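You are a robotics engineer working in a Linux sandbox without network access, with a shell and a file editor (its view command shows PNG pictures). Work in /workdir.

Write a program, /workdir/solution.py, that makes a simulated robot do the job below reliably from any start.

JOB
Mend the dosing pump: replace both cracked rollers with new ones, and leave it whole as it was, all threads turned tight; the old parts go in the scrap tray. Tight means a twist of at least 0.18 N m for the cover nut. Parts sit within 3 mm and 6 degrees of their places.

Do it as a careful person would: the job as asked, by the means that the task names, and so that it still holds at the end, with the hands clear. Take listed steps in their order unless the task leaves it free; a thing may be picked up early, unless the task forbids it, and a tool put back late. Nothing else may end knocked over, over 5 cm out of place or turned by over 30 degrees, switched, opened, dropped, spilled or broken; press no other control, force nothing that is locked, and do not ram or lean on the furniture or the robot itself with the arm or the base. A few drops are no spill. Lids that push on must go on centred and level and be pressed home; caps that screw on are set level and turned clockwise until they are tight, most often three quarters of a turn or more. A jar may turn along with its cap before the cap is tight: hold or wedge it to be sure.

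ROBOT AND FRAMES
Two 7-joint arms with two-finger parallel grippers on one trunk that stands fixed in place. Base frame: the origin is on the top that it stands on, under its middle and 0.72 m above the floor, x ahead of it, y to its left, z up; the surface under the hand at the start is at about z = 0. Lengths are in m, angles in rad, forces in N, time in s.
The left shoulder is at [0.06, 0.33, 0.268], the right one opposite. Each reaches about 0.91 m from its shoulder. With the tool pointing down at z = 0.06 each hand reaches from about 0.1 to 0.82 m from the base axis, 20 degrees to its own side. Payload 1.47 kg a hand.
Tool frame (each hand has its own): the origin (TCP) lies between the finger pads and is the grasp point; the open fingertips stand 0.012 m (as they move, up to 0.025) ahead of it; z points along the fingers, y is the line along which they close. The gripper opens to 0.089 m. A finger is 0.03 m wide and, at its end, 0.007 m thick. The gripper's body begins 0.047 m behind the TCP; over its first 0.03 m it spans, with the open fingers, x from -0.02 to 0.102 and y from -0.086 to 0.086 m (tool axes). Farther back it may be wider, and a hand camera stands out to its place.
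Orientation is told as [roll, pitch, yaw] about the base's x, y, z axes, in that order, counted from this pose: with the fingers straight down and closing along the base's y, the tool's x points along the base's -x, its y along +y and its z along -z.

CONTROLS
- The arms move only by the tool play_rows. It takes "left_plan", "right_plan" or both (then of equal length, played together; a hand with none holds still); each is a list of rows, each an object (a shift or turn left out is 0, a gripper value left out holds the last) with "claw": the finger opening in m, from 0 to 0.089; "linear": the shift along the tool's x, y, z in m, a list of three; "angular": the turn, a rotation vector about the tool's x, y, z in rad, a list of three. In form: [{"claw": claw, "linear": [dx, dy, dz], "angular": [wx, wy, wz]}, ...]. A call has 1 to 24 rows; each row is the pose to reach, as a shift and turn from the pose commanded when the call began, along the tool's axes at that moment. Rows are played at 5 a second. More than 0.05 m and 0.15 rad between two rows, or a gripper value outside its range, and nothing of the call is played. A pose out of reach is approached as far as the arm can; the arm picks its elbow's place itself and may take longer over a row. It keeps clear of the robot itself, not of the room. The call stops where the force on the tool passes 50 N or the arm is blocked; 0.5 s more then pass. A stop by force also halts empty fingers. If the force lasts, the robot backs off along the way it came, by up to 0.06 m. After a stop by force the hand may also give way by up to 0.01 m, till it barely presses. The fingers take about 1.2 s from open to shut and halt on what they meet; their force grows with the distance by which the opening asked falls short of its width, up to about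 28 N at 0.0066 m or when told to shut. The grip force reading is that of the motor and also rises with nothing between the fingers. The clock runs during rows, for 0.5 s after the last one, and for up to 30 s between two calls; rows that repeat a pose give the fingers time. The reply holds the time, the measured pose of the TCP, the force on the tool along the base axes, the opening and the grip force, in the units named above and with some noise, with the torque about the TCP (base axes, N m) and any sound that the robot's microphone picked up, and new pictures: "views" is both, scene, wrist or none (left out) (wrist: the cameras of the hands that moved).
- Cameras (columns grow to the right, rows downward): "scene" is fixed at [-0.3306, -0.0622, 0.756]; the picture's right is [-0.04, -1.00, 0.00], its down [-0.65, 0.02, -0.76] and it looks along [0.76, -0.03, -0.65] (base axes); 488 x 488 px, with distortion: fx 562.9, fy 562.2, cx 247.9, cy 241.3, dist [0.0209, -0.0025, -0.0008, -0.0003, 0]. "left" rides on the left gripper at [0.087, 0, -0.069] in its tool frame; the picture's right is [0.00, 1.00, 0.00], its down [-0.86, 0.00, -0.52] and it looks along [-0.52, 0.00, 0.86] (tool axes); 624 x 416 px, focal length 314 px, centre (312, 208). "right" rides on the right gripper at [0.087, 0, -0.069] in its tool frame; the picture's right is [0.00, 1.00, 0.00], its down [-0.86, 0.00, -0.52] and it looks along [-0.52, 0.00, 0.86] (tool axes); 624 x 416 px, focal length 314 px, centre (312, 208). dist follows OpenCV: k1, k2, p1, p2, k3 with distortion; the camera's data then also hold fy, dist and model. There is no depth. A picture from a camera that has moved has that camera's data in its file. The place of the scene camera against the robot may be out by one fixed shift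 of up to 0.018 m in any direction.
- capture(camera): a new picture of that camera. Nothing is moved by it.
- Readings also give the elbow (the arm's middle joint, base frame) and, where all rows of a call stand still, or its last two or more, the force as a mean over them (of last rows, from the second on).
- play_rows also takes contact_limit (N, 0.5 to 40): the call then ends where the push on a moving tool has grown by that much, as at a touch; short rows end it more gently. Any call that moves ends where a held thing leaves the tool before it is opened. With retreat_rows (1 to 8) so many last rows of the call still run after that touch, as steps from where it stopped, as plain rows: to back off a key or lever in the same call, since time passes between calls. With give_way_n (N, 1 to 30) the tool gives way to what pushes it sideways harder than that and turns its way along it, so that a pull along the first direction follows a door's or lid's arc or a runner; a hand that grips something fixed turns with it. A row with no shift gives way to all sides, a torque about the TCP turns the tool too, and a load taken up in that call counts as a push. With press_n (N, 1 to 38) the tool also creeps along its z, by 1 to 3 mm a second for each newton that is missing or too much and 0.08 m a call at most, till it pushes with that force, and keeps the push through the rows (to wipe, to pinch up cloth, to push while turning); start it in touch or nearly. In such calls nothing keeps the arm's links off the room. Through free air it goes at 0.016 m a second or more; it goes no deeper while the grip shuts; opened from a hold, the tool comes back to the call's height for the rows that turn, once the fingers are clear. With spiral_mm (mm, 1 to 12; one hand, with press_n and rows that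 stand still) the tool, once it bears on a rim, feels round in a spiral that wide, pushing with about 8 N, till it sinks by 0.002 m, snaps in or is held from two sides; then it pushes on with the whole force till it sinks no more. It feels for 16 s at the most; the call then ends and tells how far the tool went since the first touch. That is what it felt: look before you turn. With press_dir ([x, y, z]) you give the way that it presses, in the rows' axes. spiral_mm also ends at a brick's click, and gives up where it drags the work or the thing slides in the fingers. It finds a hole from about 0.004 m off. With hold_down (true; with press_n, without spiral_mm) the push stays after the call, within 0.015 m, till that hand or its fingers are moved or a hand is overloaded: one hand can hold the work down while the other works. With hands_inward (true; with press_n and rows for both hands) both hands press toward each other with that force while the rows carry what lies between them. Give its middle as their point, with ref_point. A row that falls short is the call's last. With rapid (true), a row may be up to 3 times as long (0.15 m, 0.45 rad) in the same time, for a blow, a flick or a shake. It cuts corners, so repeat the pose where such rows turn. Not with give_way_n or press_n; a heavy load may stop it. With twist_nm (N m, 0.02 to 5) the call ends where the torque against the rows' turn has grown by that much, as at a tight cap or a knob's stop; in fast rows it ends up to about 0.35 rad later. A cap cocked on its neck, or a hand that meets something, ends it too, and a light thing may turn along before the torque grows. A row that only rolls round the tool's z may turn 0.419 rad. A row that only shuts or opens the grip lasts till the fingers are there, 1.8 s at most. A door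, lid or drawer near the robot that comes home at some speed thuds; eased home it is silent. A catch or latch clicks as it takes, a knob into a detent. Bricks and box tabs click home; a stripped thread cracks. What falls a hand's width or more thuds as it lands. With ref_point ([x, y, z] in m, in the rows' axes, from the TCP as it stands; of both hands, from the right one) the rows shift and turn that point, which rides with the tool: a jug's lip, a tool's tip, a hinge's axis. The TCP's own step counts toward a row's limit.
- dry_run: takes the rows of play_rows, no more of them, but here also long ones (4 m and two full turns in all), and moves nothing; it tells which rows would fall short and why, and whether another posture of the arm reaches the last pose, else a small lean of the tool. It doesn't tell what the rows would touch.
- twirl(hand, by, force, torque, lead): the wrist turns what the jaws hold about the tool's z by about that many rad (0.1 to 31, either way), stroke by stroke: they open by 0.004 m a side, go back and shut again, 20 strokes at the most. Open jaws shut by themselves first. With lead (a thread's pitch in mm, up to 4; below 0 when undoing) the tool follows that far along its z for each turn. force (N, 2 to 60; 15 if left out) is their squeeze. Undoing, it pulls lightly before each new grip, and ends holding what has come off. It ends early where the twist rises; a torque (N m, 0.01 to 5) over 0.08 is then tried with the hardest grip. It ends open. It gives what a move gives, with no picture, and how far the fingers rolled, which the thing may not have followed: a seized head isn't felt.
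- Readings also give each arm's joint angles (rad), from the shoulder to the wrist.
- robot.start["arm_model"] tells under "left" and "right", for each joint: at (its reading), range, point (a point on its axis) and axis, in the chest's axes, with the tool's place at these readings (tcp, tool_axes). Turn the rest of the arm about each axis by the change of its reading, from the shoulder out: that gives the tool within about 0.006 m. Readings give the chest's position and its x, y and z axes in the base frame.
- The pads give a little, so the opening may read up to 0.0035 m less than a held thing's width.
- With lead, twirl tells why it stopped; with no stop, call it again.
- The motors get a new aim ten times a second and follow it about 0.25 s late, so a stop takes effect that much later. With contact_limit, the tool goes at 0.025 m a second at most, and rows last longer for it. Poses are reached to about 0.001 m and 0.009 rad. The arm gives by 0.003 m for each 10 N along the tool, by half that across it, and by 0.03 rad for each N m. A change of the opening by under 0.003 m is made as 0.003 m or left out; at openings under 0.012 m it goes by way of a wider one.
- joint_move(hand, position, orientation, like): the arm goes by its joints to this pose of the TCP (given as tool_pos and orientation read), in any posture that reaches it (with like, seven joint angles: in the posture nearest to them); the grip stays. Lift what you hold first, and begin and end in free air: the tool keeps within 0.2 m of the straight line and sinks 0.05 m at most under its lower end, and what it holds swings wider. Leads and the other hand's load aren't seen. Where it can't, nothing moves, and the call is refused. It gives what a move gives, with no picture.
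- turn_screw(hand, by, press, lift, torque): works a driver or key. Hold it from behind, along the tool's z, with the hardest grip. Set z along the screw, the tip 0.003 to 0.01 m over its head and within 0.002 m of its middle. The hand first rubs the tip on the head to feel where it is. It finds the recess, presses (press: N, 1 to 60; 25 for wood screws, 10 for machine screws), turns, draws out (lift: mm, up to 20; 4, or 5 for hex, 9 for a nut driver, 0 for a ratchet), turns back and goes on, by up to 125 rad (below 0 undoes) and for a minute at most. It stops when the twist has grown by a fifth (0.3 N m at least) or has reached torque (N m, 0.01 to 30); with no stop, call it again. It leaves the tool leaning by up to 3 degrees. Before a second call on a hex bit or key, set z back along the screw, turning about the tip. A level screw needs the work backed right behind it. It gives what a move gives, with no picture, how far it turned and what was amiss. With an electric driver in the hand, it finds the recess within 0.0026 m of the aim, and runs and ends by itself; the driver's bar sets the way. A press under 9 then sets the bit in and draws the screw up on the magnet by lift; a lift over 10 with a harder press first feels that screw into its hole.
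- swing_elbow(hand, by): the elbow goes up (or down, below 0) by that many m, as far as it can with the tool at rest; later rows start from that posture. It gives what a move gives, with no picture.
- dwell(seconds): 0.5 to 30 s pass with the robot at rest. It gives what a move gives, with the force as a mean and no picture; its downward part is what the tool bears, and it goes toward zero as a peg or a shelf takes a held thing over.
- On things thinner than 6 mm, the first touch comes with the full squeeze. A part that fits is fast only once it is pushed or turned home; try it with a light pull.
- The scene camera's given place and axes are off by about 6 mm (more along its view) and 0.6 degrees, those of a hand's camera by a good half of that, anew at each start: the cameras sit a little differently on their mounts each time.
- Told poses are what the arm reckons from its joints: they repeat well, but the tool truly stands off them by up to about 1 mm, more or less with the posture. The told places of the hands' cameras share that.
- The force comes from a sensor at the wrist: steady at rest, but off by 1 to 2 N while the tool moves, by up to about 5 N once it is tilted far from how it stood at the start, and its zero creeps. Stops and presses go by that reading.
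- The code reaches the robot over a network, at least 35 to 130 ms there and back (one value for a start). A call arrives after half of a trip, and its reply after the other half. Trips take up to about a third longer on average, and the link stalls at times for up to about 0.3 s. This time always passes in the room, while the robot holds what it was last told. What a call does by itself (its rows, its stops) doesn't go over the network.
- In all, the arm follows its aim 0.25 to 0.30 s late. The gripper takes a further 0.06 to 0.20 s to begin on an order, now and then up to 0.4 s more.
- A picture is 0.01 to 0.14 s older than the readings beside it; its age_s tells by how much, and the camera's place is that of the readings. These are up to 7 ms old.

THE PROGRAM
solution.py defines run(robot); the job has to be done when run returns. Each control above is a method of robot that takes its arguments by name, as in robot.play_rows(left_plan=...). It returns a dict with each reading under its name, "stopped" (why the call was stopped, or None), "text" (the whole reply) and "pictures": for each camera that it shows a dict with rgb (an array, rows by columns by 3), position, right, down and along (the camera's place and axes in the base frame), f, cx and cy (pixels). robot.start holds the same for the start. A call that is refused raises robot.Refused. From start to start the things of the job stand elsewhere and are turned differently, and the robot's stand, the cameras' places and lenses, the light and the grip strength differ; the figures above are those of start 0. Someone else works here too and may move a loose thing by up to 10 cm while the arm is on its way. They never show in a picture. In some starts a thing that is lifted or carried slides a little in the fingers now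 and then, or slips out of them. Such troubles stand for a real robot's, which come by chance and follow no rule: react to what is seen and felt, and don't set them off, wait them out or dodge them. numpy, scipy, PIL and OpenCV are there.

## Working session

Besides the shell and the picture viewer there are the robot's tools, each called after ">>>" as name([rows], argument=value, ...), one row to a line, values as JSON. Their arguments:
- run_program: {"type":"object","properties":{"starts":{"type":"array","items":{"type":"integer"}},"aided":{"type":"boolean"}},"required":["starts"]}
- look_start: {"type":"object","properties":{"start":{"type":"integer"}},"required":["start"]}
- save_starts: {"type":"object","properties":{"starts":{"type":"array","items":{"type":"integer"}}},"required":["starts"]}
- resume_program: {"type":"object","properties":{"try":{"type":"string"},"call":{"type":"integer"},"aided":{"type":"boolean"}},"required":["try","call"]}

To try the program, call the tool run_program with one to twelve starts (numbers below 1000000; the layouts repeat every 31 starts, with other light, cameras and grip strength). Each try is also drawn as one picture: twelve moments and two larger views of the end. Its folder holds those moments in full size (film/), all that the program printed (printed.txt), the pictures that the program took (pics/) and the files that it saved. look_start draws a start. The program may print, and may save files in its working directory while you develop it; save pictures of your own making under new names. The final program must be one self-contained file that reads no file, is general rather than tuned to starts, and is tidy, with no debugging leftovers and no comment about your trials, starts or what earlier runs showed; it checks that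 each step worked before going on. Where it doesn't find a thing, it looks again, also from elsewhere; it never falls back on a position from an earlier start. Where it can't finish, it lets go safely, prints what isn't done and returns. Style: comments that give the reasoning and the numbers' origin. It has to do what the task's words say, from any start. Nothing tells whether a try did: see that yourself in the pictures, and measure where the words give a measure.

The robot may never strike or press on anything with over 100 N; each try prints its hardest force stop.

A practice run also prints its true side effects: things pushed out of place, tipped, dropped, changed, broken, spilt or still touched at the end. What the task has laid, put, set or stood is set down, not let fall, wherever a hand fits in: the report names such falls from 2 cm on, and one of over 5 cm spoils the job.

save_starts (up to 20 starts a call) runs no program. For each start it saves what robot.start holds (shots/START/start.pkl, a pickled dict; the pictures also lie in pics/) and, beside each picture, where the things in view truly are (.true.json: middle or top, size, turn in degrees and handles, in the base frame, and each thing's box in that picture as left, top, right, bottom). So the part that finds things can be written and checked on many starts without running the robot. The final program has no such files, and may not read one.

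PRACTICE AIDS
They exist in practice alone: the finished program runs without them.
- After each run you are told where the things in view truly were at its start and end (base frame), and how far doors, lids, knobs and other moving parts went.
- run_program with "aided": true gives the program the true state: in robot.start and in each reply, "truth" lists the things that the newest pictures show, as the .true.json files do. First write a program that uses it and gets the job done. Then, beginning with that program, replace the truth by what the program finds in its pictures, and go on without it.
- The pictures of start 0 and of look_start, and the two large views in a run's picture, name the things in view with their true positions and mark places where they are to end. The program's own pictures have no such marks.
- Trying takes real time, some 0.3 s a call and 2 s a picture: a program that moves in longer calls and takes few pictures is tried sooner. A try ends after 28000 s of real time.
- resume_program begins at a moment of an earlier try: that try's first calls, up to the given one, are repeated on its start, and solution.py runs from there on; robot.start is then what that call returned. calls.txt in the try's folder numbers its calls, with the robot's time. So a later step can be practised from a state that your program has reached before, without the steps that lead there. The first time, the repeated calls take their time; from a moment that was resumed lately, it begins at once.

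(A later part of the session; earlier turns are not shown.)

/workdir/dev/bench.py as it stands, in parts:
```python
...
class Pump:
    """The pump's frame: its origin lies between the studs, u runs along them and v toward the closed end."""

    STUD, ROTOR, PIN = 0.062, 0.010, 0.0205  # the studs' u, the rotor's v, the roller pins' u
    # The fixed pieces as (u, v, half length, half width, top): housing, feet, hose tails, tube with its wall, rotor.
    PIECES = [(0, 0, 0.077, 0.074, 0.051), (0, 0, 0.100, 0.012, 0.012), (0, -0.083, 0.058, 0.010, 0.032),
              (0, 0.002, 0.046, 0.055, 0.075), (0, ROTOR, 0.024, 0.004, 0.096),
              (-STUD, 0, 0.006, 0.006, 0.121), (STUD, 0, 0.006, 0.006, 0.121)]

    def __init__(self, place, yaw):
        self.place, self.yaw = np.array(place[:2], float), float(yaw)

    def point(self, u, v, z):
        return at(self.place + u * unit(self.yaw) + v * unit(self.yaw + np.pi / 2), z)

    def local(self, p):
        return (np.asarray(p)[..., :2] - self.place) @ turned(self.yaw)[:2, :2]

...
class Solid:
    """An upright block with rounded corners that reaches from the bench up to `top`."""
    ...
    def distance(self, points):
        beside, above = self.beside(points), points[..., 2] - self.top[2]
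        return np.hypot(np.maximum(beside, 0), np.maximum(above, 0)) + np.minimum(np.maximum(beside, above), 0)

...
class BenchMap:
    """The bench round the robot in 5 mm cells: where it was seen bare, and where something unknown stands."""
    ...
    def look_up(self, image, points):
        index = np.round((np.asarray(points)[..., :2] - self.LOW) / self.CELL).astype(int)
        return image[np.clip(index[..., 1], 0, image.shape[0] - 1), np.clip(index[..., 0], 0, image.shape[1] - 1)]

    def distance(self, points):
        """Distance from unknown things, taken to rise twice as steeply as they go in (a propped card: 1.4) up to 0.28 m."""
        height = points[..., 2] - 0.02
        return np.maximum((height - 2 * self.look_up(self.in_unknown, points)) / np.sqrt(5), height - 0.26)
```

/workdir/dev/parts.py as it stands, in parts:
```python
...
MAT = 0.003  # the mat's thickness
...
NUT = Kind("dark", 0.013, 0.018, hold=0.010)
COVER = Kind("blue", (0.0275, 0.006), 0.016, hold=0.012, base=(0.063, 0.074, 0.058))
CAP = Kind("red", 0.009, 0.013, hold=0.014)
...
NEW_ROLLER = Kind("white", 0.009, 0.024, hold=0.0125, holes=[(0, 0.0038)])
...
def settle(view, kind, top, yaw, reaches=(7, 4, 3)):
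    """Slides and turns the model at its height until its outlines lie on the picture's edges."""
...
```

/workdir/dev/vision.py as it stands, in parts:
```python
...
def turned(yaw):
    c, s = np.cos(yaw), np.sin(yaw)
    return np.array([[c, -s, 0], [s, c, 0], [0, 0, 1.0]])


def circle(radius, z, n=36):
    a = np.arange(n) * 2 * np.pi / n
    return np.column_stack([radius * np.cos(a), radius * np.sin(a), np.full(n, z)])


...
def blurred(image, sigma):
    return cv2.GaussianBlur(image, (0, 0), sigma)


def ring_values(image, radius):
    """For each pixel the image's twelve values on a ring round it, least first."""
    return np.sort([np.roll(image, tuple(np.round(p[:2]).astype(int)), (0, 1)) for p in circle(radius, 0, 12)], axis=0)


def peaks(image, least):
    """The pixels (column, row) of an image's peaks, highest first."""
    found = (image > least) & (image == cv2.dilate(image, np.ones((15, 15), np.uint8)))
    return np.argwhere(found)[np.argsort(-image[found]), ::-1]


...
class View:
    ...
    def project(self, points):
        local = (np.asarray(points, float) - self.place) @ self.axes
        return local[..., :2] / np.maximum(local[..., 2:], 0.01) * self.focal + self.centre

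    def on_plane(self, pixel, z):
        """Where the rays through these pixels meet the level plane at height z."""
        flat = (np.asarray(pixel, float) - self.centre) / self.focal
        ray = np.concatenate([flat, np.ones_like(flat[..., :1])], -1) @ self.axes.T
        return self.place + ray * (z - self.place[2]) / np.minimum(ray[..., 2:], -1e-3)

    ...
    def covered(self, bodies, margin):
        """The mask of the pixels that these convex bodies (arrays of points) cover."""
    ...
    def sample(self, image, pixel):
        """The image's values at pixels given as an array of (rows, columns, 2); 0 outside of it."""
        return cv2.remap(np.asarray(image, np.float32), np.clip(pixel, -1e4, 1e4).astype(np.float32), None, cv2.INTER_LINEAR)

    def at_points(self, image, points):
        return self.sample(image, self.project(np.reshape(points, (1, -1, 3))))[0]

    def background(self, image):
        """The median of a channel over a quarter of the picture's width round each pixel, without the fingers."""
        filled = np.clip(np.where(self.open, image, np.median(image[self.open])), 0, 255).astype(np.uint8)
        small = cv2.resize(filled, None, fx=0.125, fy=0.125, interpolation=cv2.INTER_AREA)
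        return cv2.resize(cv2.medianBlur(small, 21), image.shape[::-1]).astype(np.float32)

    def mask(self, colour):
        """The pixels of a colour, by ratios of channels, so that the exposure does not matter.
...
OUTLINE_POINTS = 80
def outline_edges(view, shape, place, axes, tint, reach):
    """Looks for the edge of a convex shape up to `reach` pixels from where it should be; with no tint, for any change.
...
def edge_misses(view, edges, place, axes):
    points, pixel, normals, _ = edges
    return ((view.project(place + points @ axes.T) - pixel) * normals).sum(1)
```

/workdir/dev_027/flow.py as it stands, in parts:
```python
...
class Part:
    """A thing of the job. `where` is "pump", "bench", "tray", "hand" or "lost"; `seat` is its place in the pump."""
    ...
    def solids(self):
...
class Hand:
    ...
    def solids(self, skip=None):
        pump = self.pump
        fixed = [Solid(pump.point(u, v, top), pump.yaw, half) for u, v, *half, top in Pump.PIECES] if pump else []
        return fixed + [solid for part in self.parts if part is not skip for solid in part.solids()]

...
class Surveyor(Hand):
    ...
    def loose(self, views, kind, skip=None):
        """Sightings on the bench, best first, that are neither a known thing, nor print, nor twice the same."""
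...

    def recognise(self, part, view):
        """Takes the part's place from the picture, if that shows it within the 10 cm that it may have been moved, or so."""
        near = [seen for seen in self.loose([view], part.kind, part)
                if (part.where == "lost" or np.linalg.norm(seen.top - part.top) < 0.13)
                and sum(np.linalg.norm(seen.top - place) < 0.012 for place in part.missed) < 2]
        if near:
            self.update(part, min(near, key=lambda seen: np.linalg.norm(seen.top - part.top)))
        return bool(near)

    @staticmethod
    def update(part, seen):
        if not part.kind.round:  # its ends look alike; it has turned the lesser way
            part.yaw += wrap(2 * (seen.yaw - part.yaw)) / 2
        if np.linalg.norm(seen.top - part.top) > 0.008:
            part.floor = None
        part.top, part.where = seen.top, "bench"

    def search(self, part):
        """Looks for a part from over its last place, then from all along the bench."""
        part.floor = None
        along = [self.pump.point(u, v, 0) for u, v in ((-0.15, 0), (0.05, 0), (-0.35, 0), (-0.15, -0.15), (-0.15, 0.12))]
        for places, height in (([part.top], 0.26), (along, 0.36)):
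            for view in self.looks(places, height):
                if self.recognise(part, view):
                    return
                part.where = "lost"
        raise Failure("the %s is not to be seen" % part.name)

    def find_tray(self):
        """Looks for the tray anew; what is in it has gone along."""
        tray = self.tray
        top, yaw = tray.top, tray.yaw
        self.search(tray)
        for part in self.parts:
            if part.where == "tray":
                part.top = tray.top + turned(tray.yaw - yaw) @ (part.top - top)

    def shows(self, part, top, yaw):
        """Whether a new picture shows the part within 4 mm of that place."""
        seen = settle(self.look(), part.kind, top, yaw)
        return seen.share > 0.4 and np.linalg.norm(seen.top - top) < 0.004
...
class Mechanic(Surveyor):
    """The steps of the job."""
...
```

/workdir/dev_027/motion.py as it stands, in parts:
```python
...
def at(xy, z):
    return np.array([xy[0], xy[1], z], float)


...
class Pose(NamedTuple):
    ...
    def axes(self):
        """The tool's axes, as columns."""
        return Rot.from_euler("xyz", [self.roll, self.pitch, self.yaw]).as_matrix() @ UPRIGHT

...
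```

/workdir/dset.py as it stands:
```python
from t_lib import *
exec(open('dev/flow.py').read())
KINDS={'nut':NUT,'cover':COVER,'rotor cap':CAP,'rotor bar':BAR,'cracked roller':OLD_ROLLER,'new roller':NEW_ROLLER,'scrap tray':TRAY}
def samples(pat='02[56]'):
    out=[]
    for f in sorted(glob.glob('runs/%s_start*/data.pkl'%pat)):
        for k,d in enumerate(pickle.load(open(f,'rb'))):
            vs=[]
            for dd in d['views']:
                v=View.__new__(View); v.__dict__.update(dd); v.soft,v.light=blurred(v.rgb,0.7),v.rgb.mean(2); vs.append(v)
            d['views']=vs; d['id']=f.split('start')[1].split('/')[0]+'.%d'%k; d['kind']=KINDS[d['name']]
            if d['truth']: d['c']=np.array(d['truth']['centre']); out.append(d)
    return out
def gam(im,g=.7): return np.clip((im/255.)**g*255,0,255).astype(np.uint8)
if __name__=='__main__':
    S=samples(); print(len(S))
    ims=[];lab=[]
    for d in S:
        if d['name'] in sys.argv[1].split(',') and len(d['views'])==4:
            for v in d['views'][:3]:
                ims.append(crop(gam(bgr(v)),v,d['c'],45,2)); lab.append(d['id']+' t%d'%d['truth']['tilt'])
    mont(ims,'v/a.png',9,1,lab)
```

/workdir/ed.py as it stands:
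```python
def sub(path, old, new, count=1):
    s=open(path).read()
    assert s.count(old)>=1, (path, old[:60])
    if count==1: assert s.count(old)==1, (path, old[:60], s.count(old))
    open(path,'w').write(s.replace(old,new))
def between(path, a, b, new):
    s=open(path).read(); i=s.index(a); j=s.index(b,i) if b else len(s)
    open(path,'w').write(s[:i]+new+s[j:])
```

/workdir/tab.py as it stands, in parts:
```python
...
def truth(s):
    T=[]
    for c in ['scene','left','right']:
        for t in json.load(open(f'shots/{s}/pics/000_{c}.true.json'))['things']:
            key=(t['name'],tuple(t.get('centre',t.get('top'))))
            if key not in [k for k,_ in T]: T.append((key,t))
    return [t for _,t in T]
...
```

View /workdir/v/a.png

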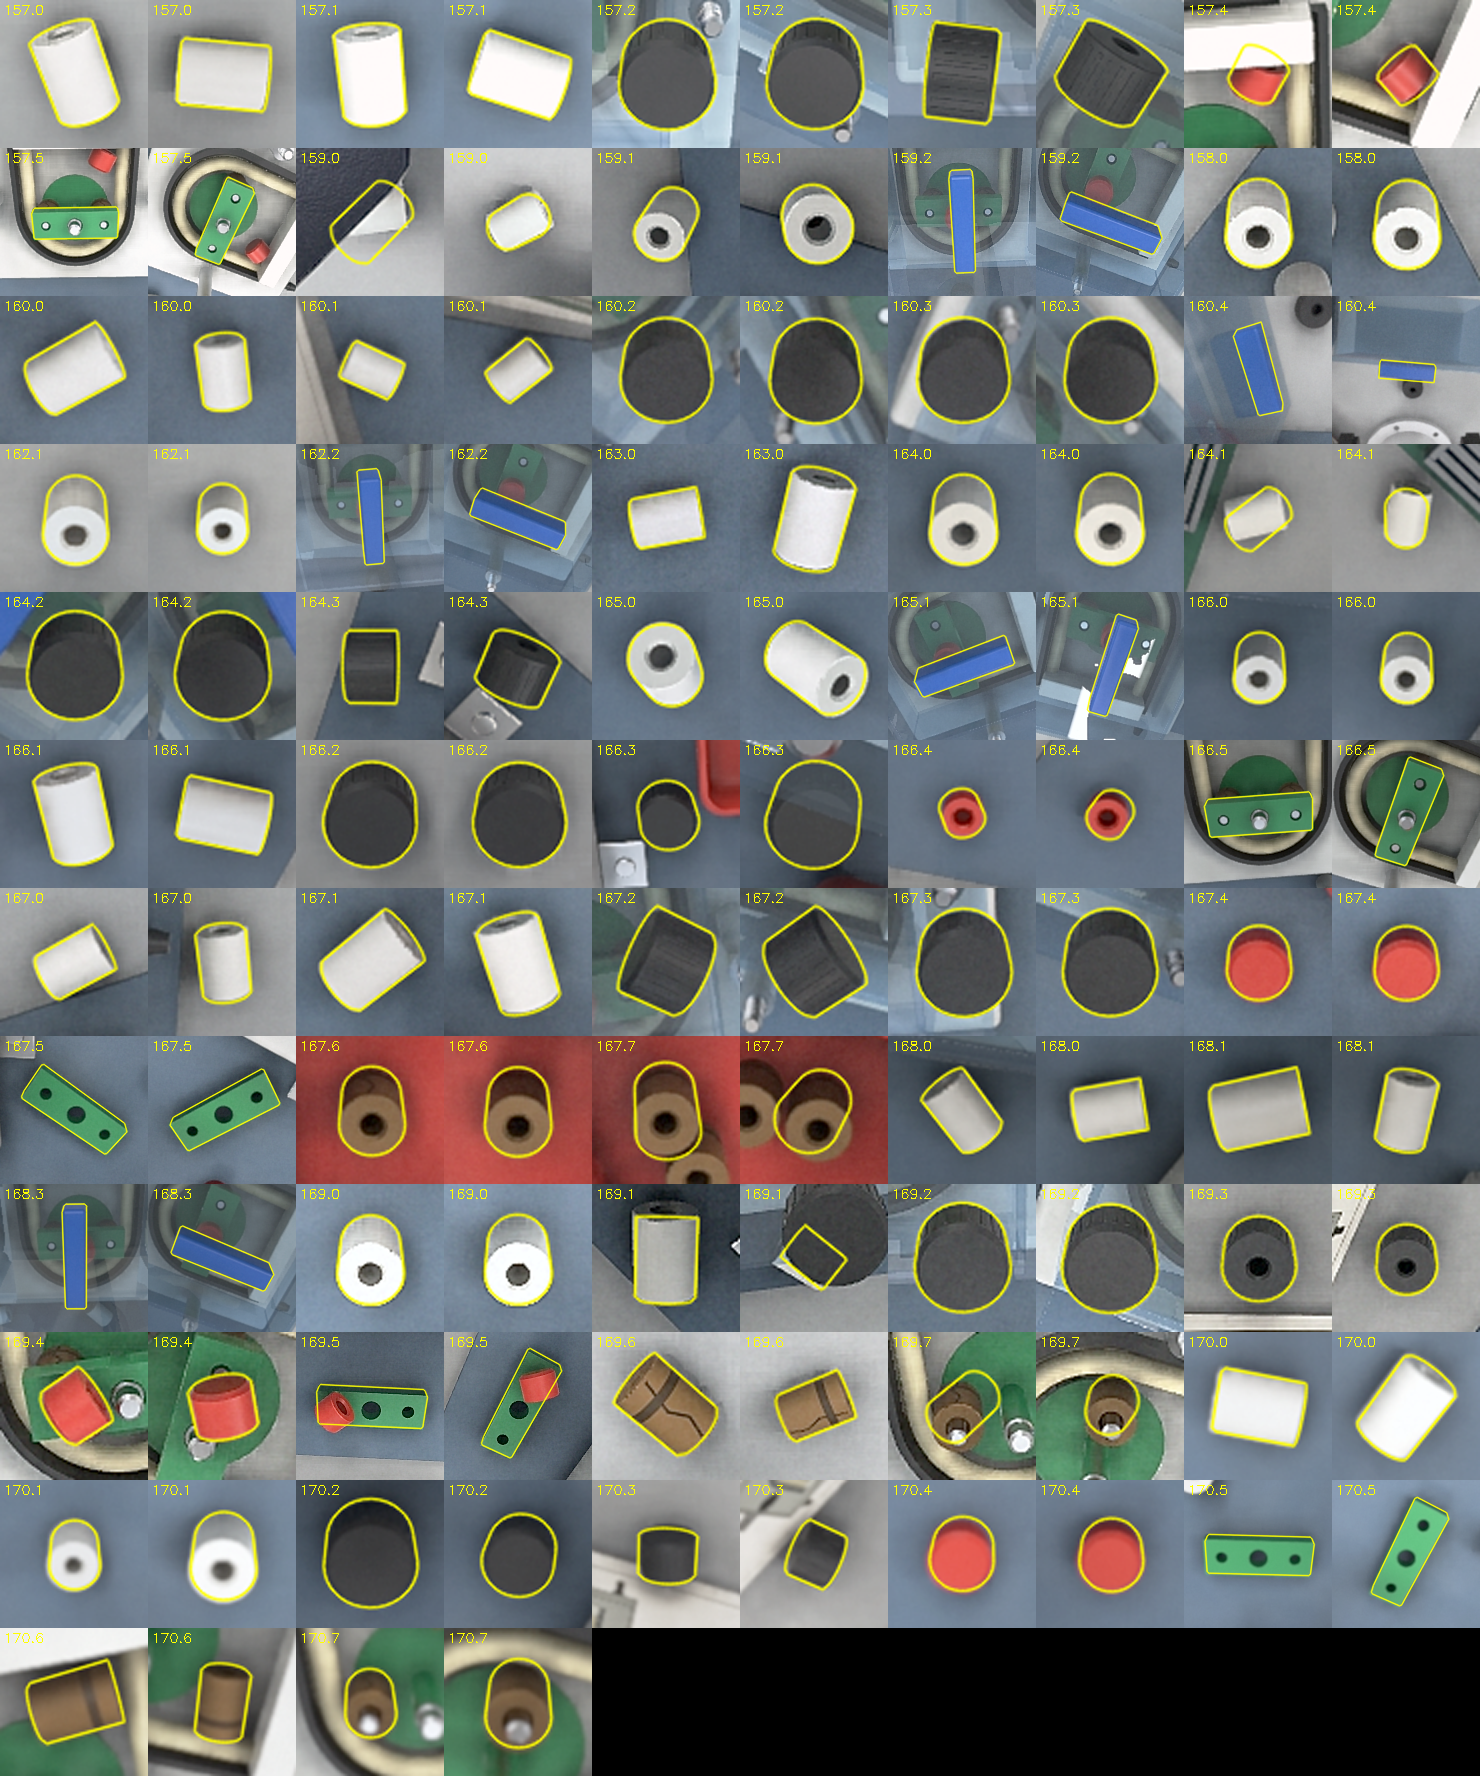

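```bash
cd /workdir && cat > dev/astray.py <<'E'


# ---------------------------------------------------------------- parts that lie anyhow

class Lie(NamedTuple):
    """How a part lies: the middle of what is seen of it, its axes, and how well that suits the pictures (up to 2)."""

    middle: np.ndarray
    axes: np.ndarray
    merit: float = 0.0

    def points(self, shape, kind):
        """The points of a shape whose origin is the centre of the part's top."""
        return self.middle + (shape + [0, 0, kind.height / 2]) @ self.axes.T

    def upside_down(self):
        return self._replace(axes=self.axes * [1, -1, -1])

    def facing(self, view):
        """The cosine between the part's top and the way to the camera."""
        return self.axes[:, 2] @ (view.place - self.middle) / np.linalg.norm(view.place - self.middle)


def likeness(view, kind):
    """For each pixel, from 0 to 1, how much it has the part's colour."""
    if kind is not NEW_ROLLER:
        return view.mask(kind.colour).astype(np.float32)
    light = np.log(view.light + 10)  # its lit side is a fifth brighter than the bench, at the least
    return view.mask("white") * np.clip(6 * (light - np.log(view.background(view.light) + 10)), 0, 1)


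def patches(view, kind, distance):
    """For each pixel, how much it is the middle of a patch of the part's colour and size that stands by itself."""
    scale = view.focal / distance
    image = blurred(likeness(view, kind) * view.open, 0.5 * scale * np.sqrt(kind.half.prod()))
    return image - ring_values(image, 1.8 * scale * kind.half[0])[9]


def attitudes(kind):
    """Ways that a part may lie, close enough together for a fit to get from one of them to the truth."""
    yaws = lambda count: np.arange(count) * np.pi / count
    if kind.round:
        angles = [(0, 0)] + [(np.pi / 2, yaw) for yaw in yaws(6)] + [(0.7, 2 * yaw) for yaw in yaws(4)]
    else:
        angles = [(tilt, yaw) for tilt in (0, np.pi / 2) for yaw in yaws(8)]
    return [Rot.from_euler("xz", pair).as_matrix() for pair in angles]


class Examination:
    """Works out how a part lies from some pictures of it."""

    def __init__(self, views, kind):
        self.views, self.kind = views, kind
        self.images = [blurred(likeness(view, kind), 1.5) for view in views]

    def nestled(self, lie):
        """The lie, shifted by up to 12 mm so that most of the body has the part's colour."""
        steps = np.linspace(-0.012, 0.012, 9)
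        shifts = np.stack(np.meshgrid(steps, steps, steps), -1).reshape(-1, 3)
        points = shifts[:, None] + 0.1 * lie.middle + 0.9 * lie.points(self.kind.shape[::3], self.kind)
        score = sum(view.sample(image, view.project(points)).mean(1) for view, image in zip(self.views, self.images))
        return lie._replace(middle=lie.middle + shifts[np.argmax(score - 10 * np.linalg.norm(shifts, axis=1))])

    def filled(self, lie):
        """How much more of the part's colour lies within its outline than in a band round it."""
        shares, body = [], [lie.points(self.kind.shape, self.kind)]
        for view, image in zip(self.views, self.images):
            inner, outer = view.covered(body, 0), view.covered(body, 6)
            shares.append((2 * image[inner].sum() - image[outer].sum()) / max(inner.sum(), 1))
        return np.mean(shares)

    def fitted(self, lie, reaches):
        """Shifts and turns the model freely until its outline, and that of an end in sight, lie on the pictures' edges."""
        kind, half = self.kind, np.array([0, 0, self.kind.height / 2])
        moved = lambda x: (lie.middle + x[:3], Rot.from_rotvec(x[3:]).as_matrix() @ lie.axes)
        for reach in reaches:
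            edges = []
            for view in self.views:
                outlines, facing = [(kind.shape + half, None)], lie.facing(view)
                if abs(facing) > 0.3:
                    outlines += [(shape + np.sign(facing) * half, tint) for shape, tint in kind.face]
                edges += [(view, outline_edges(view, shape, lie.middle, lie.axes, tint, reach)) for shape, tint in outlines]
            misses = lambda pose: np.concatenate([edge_misses(view, found, *pose) for view, found in edges])
            x = least_squares(lambda x: np.concatenate([misses(moved(x)), x * [100, 100, 100, 3, 3, 3]]), np.zeros(6),
                              loss="soft_l1", f_scale=reach / 6, x_scale=[1e-3] * 3 + [0.1] * 3, max_nfev=8).x
            lie = Lie(*moved(x))
        share = (np.abs(misses(lie[:2])) < 1.0).sum() / sum(max(found[3], 0.5 * OUTLINE_POINTS) for _, found in edges)
        return lie._replace(merit=share + self.filled(lie))

    def best(self, starts, reach):
        """The best lie that fits from these starts lead to; they may be off by `reach` pixels."""
        merit = lambda lie: lie.merit
        rough = sorted((self.fitted(lie, (reach, 0.6 * reach)) for lie in starts), key=merit)
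        return max((self.fitted(lie, (max(0.5 * reach, 3), 3, 3)) for lie in rough[-4:]), key=merit)

    def hollow(self, lie):
        """From 1 if the top shows a dark hole in its middle to -1 if it is plain; 0 if it is not in sight."""
        votes = [0.0]
        for view in self.views:
            if lie.facing(view) > 0.2:
                middle, rim = (view.at_points(view.light + 5, lie.points(circle(radius, 0), self.kind))
                               for radius in (0.002, 0.7 * self.kind.radius))
                votes.append(np.clip(5 * (0.8 - np.percentile(middle, 30) / np.median(rim)), -1, 1))
        return max(votes, key=abs)

    def top_up(self, lie):
        """Gives the name of top to the closed end of a nut or cap, and to the upper side of any other part."""
        if self.kind in (NUT, CAP):
            wrong = self.hollow(lie) > self.hollow(lie.upside_down())
        else:
            wrong = lie.axes[2, 2] < 0
        return lie.upside_down() if wrong else lie
E
python3 - <<'E'
from ed import *
F='dev/flow.py'
between(F,'    def recognise(self, part, view):','    def find_tray(self):','''    def recognise(self, part, view):
        """Takes the part's place from the picture, if that shows it standing within the 10 cm that it may be moved, or so."""
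        near = [seen for seen in self.loose([view], part.kind, part) if np.linalg.norm(seen.top - part.top) < 0.13]
        if not near:  # its patch may run into a neighbour's, or a lean spoil some of its outline
            near = [seen for seen in [settle(view, part.kind, part.top, part.yaw)] if seen.share > 0.6]
        if near:
            seen = min(near, key=lambda seen: np.linalg.norm(seen.top - part.top))
            if np.linalg.norm(seen.top - part.top) > 0.008:
                part.floor = None
            part.stand(seen.top, seen.yaw)
        return bool(near)

    def clearance(self, points, part):
        """How far points are from the bench and from the known things other than this part."""
        return np.min([solid.distance(points) for solid in self.solids(part) + self.trunk] + [points[..., 2] - MAT / 2], axis=0)

    def resting(self, part, ray, axes):
        """How a part that is turned this way comes to rest when it is let down along a ray (points, downward)."""
        kind, lie = part.kind, Lie(np.zeros(3), axes)
        sunk = -lie.points(kind.skin, kind)[:, 2].min()
        return Lie(ray[np.argmax(np.append(self.clearance(ray - [0, 0, sunk], part)[:-1], 0) <= 0)], axes)

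    def suspects(self, part, view):
        """Where a picture from above shows something like the part, as (lie, ray to it), the likeliest first."""
        kind, found = part.kind, []
        image = patches(view, kind, view.place[2] - 0.04)
        twins = [other.top for other in self.parts if other is not part and other.kind is kind and other.solids()]
        pixels = list(peaks(image, 0.2)[:60]) + [view.project(seen.top) for seen in self.loose([view], kind, part)]
        for pixel in pixels:
            ray = view.on_plane(pixel, np.arange(0.17, 0.004, -0.001)[:, None])
            place = self.resting(part, ray, np.eye(3)).middle
            if (place[2] < 0.168 and self.map.look_up(self.map.in_clutter, place) < 0.02
                    and np.linalg.norm(place - view.place) < 0.6 and abs(self.pump.local(place)[1]) < Pump.WALL
                    and all(np.linalg.norm(place[:2] - top[:2]) > 1.2 * kind.radius for top in twins)):
                found.append(ray)
        examination = Examination([view], kind)
        lies = [examination.best([self.resting(part, ray, axes) for axes in attitudes(kind)], 4 if kind.round else 8)
                for ray in found]
        order = np.argsort([np.linalg.norm(lie.middle[:2] - part.top[:2]) - lie.merit for lie in lies])
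        return [(lies[k], found[k]) for k in order]

    def examine(self, part, views, ray):
        kind = part.kind
        examination = Examination(views, kind)
        middle = ray[np.argmax(sum(view.at_points(patches(view, kind, 0.18), ray) for view in views)
                               - 20 * np.maximum(self.clearance(ray, part) - kind.tall, 0) - 9 * (self.clearance(ray, part) < 0))]
        starts = [self.resting(part, ray, axes) for axes in attitudes(kind)]
        starts += [examination.nestled(Lie(middle, axes)) for axes in attitudes(kind)]
        if np.linalg.norm(ray - part.seat, axis=1).min() < 0.03:
            starts.append(Lie(part.seat - [0, 0, kind.height / 2], turned(part.seat_yaw)))
        return examination.top_up(examination.best(starts, 8 if kind.round else 12))

''')
sub('dev/bench.py','''    # The fixed pieces as (u, v, half length, half width, top): housing, feet, hose tails, tube with its wall, rotor.
    PIECES = [(0, 0, 0.077, 0.074, 0.051), (0, 0, 0.100, 0.012, 0.012), (0, -0.083, 0.058, 0.010, 0.032),
              (0, 0.002, 0.046, 0.055, 0.075), (0, ROTOR, 0.024, 0.004, 0.096),
              (-STUD, 0, 0.006, 0.006, 0.121), (STUD, 0, 0.006, 0.006, 0.121)]
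''','''    WALL = 0.39  # its bench stands against a wall, this far behind it
    # The fixed pieces as (u, v, half length, half width, top), mirrored in u: housing, feet, hose tails, tube block,
    # the tube with its wall in four pieces, rotor shaft, pins and studs.
    PIECES = [(0, 0, 0.077, 0.074, 0.051), (0, 0, 0.100, 0.012, 0.012), (0.053, -0.083, 0.005, 0.010, 0.032),
              (0, -0.046, 0.040, 0.007, 0.075), (0.037, -0.012, 0.008, 0.040, 0.070), (0.030, 0.033, 0.008, 0.009, 0.070),
              (0.019, 0.043, 0.008, 0.008, 0.070), (0, 0.047, 0.014, 0.008, 0.070), (0, ROTOR, 0.004, 0.004, 0.096),
              (PIN, ROTOR, 0.003, 0.003, 0.086), (STUD, 0, 0.006, 0.006, 0.121)]
''')
sub(F,'''        fixed = [Solid(pump.point(u, v, top), pump.yaw, half) for u, v, *half, top in Pump.PIECES] if pump else []
''','''        pieces = Pump.PIECES if pump else []
        fixed = [Solid(pump.point(side, v, top), pump.yaw, half) for u, v, *half, top in pieces for side in {u, -u}]
''')
E
cat > t23.py <<'E'
from dset import *
import time,types
def fake(d):
    m=Mechanic.__new__(Mechanic); m.pump=Pump(*d['pump']); m.held=None
    m.trunk=[Solid(at(p,0.6),0,(r,r),r) for p,r in (((.06,.33),.063),((.06,-.33),.063),((0,0),.05))]
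    m.map=BenchMap.__new__(BenchMap); m.map.__dict__.update(d['map']); m.parts=[]
    for name,top,yaw,where,seat,me in d['parts']:
        p=Part(name,KINDS[name],top,yaw,where,seat); m.parts.append(p); p.seat_yaw=m.pump.yaw+(np.pi/2 if name=='cover' else 0)
        if me: part=p; p.where='lost'; p.top=at(d['hand'],p.kind.tall)
    return m,part
if __name__=='__main__':
  ims=[];lab=[]
  for d in samples():
    if (sys.argv[1]!='all' and d['name'] not in sys.argv[1].split(',')) or len(d['views'])<3: continue
    m,part=fake(d)
    kind=d['kind']; wide=d['views'][-4] if len(d['views'])>=4 else d['views'][0]; close=d['views'][-3:] if len(d['views'])>=4 else d['views'][1:]
    c=d['c']+([0,0,0.029] if kind is COVER else 0); t=time.time()
    S=m.suspects(part,wide); dist=[np.linalg.norm(r-c,axis=1).min() for l,r in S]
    hit=[k for k,x in enumerate(dist) if x<(0.012 if kind.round else 0.03)]
    s='%s %s t%d n %d rank %s'%(d['id'],d['name'][-7:],d['truth']['tilt'],len(S),hit[:1])+' %s false %s %.0fs'%([round(float(S[k][0].merit),2) for k in hit[:1]],[round(float(l.merit),2) for k,(l,r) in enumerate(S) if k not in hit][:2],time.time()-t)
    ray=S[hit[0]][1] if hit else wide.on_plane(wide.project(c),np.arange(0.17,0.004,-0.001)[:,None]); t=time.time()
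    lie=m.examine(part,close,ray); tilt=np.degrees(np.arccos(lie.axes[2,2])); E=Examination(close,kind); tt=d['truth']['tilt']
    if kind not in (NUT,CAP): tt=min(tt,180-tt)
    print(s,'| fit',np.round((lie.middle-c)*1000,1),'tilt %.0f merit %.2f %.0fs'%(tilt,lie.merit,time.time()-t),'hol %.1f %.1f'%(E.hollow(lie),E.hollow(lie.upside_down())) if kind in (NUT,CAP) else '','BAD' if np.linalg.norm(lie.middle-c)>.003 or abs(tilt-tt)>8 else '')
E
timeout 570 python3 t23.py all
```

```text
157.0  roller t90 n 23 rank [0] [1.75] false [1.34, 1.31] 4s | fit [-0.8  0.5  0.9] tilt 89 merit 1.45 1s  
157.1  roller t90 n 47 rank [0] [1.77] false [1.54, 1.46] 9s | fit [0.5 0.3 0.2] tilt 88 merit 1.68 1s  
157.2 nut t0 n 33 rank [0] [1.57] false [1.06, 0.92] 5s | fit [-0.5  0.9 -0.6] tilt 1 merit 1.58 1s hol -1.0 0.0 
157.3 nut t87 n 28 rank [0] [1.73] false [1.25, 0.98] 5s | fit [-0.6  0.  -0.5] tilt 86 merit 1.60 1s hol -0.9 1.0 
157.4 tor cap t90 n 1 rank [0] [1.31] false [] 0s | fit [-2.4  1.5  0.7] tilt 86 merit 1.04 1s hol -1.0 -0.7 
157.5 tor bar t0 n 2 rank [0] [0.71] false [0.68] 1s | fit [-0.6  1.   0.7] tilt 1 merit 1.23 1s  
159.0  roller t90 n 24 rank [0] [1.65] false [1.31, 1.22] 5s | fit [ 0.1 -0.1  1.1] tilt 89 merit 1.09 1s  
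159.1  roller t14 n 39 rank [0] [1.56] false [1.36, 1.38] 7s | fit [-0.4 -0.8 -0.3] tilt 13 merit 1.52 1s  
159.2 cover t0 n 2 rank [0] [1.26] false [] 0s | fit [-0.2 -0.8 -0.5] tilt 1 merit 1.55 1s  
158.0  roller t0 n 27 rank [0] [1.54] false [0.91, 0.91] 5s | fit [-0.5  0.6 -0.2] tilt 0 merit 1.43 1s  
160.0  roller t90 n 17 rank [0] [1.76] false [1.39, 1.43] 3s | fit [ 0.6  0.5 -0.1] tilt 90 merit 1.57 1s  
160.1  roller t90 n 26 rank [2] [1.43] false [1.79, 1.48] 5s | fit [-0.2  0.4  0.2] tilt 88 merit 1.43 1s  
160.2 nut t0 n 27 rank [0] [1.6] false [1.47, 1.08] 4s | fit [ 0.1  0.3 -0.9] tilt 0 merit 1.53 1s hol -0.9 0.0 
160.3 nut t0 n 20 rank [0] [1.79] false [0.81, 0.92] 3s | fit [ 0.6 -0.1 -0.6] tilt 0 merit 1.60 1s hol -0.8 0.0 
160.4 cover t68 n 1 rank [0] [1.48] false [] 0s | fit [-24.5  10.7 -19.3] tilt 78 merit 1.66 1s  BAD
162.1  roller t0 n 51 rank [0] [1.5] false [1.4, 1.26] 9s | fit [ 0.  -0.8  0.1] tilt 0 merit 1.23 1s  
162.2 cover t6 n 1 rank [0] [1.18] false [] 0s | fit [ 2.   1.  -0.4] tilt 5 merit 1.59 1s  
163.0  roller t90 n 29 rank [0] [1.7] false [1.34, 1.3] 6s | fit [-1.  -0.3  1.1] tilt 88 merit 1.47 1s  
164.0  roller t0 n 24 rank [0] [1.6] false [1.21, 1.26] 5s | fit [ 0.1 -0.1 -0.2] tilt 0 merit 1.56 1s  
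164.1  roller t90 n 36 rank [] [] false [1.56, 1.41] 8s | fit [-0.4  0.5  0.1] tilt 89 merit 1.16 1s  
164.2 nut t0 n 18 rank [0] [1.54] false [1.04, 1.02] 3s | fit [ 0.1 -0.4 -0.6] tilt 1 merit 1.55 1s hol -0.9 0.0 
164.3 nut t87 n 20 rank [0] [1.72] false [0.73, 0.7] 4s | fit [ 0.7 -0.4 -0.1] tilt 90 merit 1.40 1s hol -1.0 1.0 
165.0  roller t37 n 27 rank [0] [1.5] false [1.37, 0.97] 6s | fit [ 1.1 -0.8 -0.7] tilt 37 merit 1.52 1s  
165.1 cover t0 n 2 rank [0] [1.45] false [] 1s | fit [ 0.9  0.2 -0.4] tilt 3 merit 1.44 1s  
166.0  roller t0 n 23 rank [4] [0.87] false [1.38, 1.16] 6s | fit [ 0.4  0.6 -0.5] tilt 0 merit 1.46 1s  
166.1  roller t90 n 26 rank [0] [1.77] false [1.27, 1.12] 6s | fit [0.5 0.6 0.7] tilt 88 merit 1.61 1s  
166.2 nut t0 n 21 rank [0] [1.61] false [1.19, 1.09] 4s | fit [ 1.2  0.2 -0.7] tilt 3 merit 1.54 1s hol -1.0 0.0 
166.3 nut t0 n 28 rank [0] [1.34] false [1.11, 1.24] 5s | fit [ 1.1  0.1 -1.3] tilt 6 merit 1.35 1s hol -1.0 0.0 
166.4 tor cap t180 n 0 rank [] [] false [] 0s | fit [-0.2 -0.5  3.1] tilt 160 merit 1.52 1s hol 0.0 1.0 BAD
166.5 tor bar t0 n 1 rank [0] [0.76] false [] 0s | fit [0.6 0.4 0.1] tilt 0 merit 1.26 2s  
167.0  roller t90 n 57 rank [0] [1.59] false [1.11, 0.9] 12s | fit [-0.4 -0.3  1.3] tilt 90 merit 1.22 1s  
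167.1  roller t90 n 26 rank [0] [1.78] false [1.38, 1.24] 5s | fit [-0.8 -0.2  1.2] tilt 87 merit 1.56 1s  
167.2 nut t88 n 29 rank [1] [1.21] false [1.4, 1.01] 5s | fit [-0.3  0.2  0.2] tilt 86 merit 1.52 1s hol -1.0 1.0 
167.3 nut t0 n 27 rank [0] [1.55] false [1.07, 1.02] 5s | fit [-0.6 -0.2 -0.6] tilt 0 merit 1.64 1s hol -1.0 0.0 
167.4 tor cap t0 n 2 rank [0] [1.71] false [] 0s | fit [-0.6  0.3 -1.4] tilt 0 merit 1.65 1s hol -1.0 0.0 
167.5 tor bar t180 n 6 rank [0] [1.81] false [0.86, 0.7] 2s | fit [-0.1 -0.5  0.6] tilt 2 merit 1.72 1s  
167.6  roller t0 n 3 rank [0] [1.58] false [0.69] 1s | fit [-0.1 -0.6 -0.3] tilt 0 merit 1.80 1s  
167.7  roller t0 n 1 rank [0] [1.42] false [] 0s | fit [-0.9 -0.3  0.8] tilt 0 merit 1.61 1s  
168.0  roller t90 n 21 rank [0] [1.77] false [1.7, 1.42] 3s | fit [-0.5  0.3  0.5] tilt 90 merit 1.40 1s  
168.1  roller t90 n 34 rank [0] [1.77] false [1.74, 0.97] 6s | fit [-0.5  0.4  0.8] tilt 90 merit 1.54 1s  
168.3 cover t0 n 2 rank [0] [1.24] false [] 0s | fit [ 0.2  0.2 -0.3] tilt 2 merit 1.53 1s  
169.0  roller t0 n 29 rank [0] [1.62] false [1.46, 1.07] 6s | fit [-0.7 -0.2 -0.1] tilt 0 merit 1.54 1s  
169.1  roller t90 n 26 rank [0] [1.63] false [1.12, 0.93] 5s | fit [ 3.  -2.5 -7.9] tilt 80 merit 0.88 1s  BAD
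169.2 nut t0 n 16 rank [0] [1.56] false [1.38, 1.39] 3s | fit [-0.8  0.3 -0.5] tilt 1 merit 1.56 1s hol -0.9 0.0 
169.3 nut t180 n 20 rank [1] [1.16] false [1.25, 0.95] 4s | fit [-0.4  0.6  0.2] tilt 180 merit 1.27 1s hol 0.0 1.0 
169.4 tor cap t90 n 1 rank [0] [1.68] false [] 0s | fit [-0.8  0.2 -0.5] tilt 91 merit 1.60 1s hol -1.0 -0.3 
169.5 tor bar t0 n 3 rank [0] [1.2] false [0.71] 1s | fit [-0.5  0.6 -0.3] tilt 3 merit 1.16 1s  
169.6  roller t90 n 2 rank [0] [1.69] false [0.71] 0s | fit [-0.4  0.6 -0.2] tilt 90 merit 1.75 1s  
169.7  roller t0 n 1 rank [0] [1.25] false [] 0s | fit [-0.5 -0.4 -1.7] tilt 2 merit 1.25 1s  
170.0  roller t90 n 30 rank [0] [1.78] false [1.68, 0.93] 6s | fit [-0.5  0.6 -0.3] tilt 89 merit 1.53 1s  
170.1  roller t0 n 29 rank [1] [1.39] false [1.49, 1.34] 6s | fit [-0.5  1.4 -1.2] tilt 0 merit 1.39 1s  
170.2 nut t0 n 24 rank [0] [1.79] false [1.32, 0.96] 5s | fit [-0.6  1.2 -0.8] tilt 5 merit 1.62 1s hol -1.0 0.0 
170.3 nut t87 n 18 rank [0] [1.41] false [1.28, 1.18] 3s | fit [-0.   0.9 -4.2] tilt 92 merit 1.07 1s hol -1.0 0.4 BAD
170.4 tor cap t0 n 2 rank [0] [1.7] false [] 0s | fit [-0.1  0.9 -1.9] tilt 2 merit 1.50 1s hol -1.0 0.0 
170.5 tor bar t180 n 4 rank [0] [1.83] false [0.92, 0.68] 1s | fit [-0.2  0.7 -0.8] tilt 2 merit 1.59 1s  
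170.6  roller t90 n 1 rank [0] [1.17] false [] 0s | fit [-2.1  4.4  0.1] tilt 76 merit 1.14 1s  BAD
170.7  roller t0 n 1 rank [0] [1.1] false [] 0s | fit [-0.4  0.8 -2. ] tilt 1 merit 1.22 1s  
```

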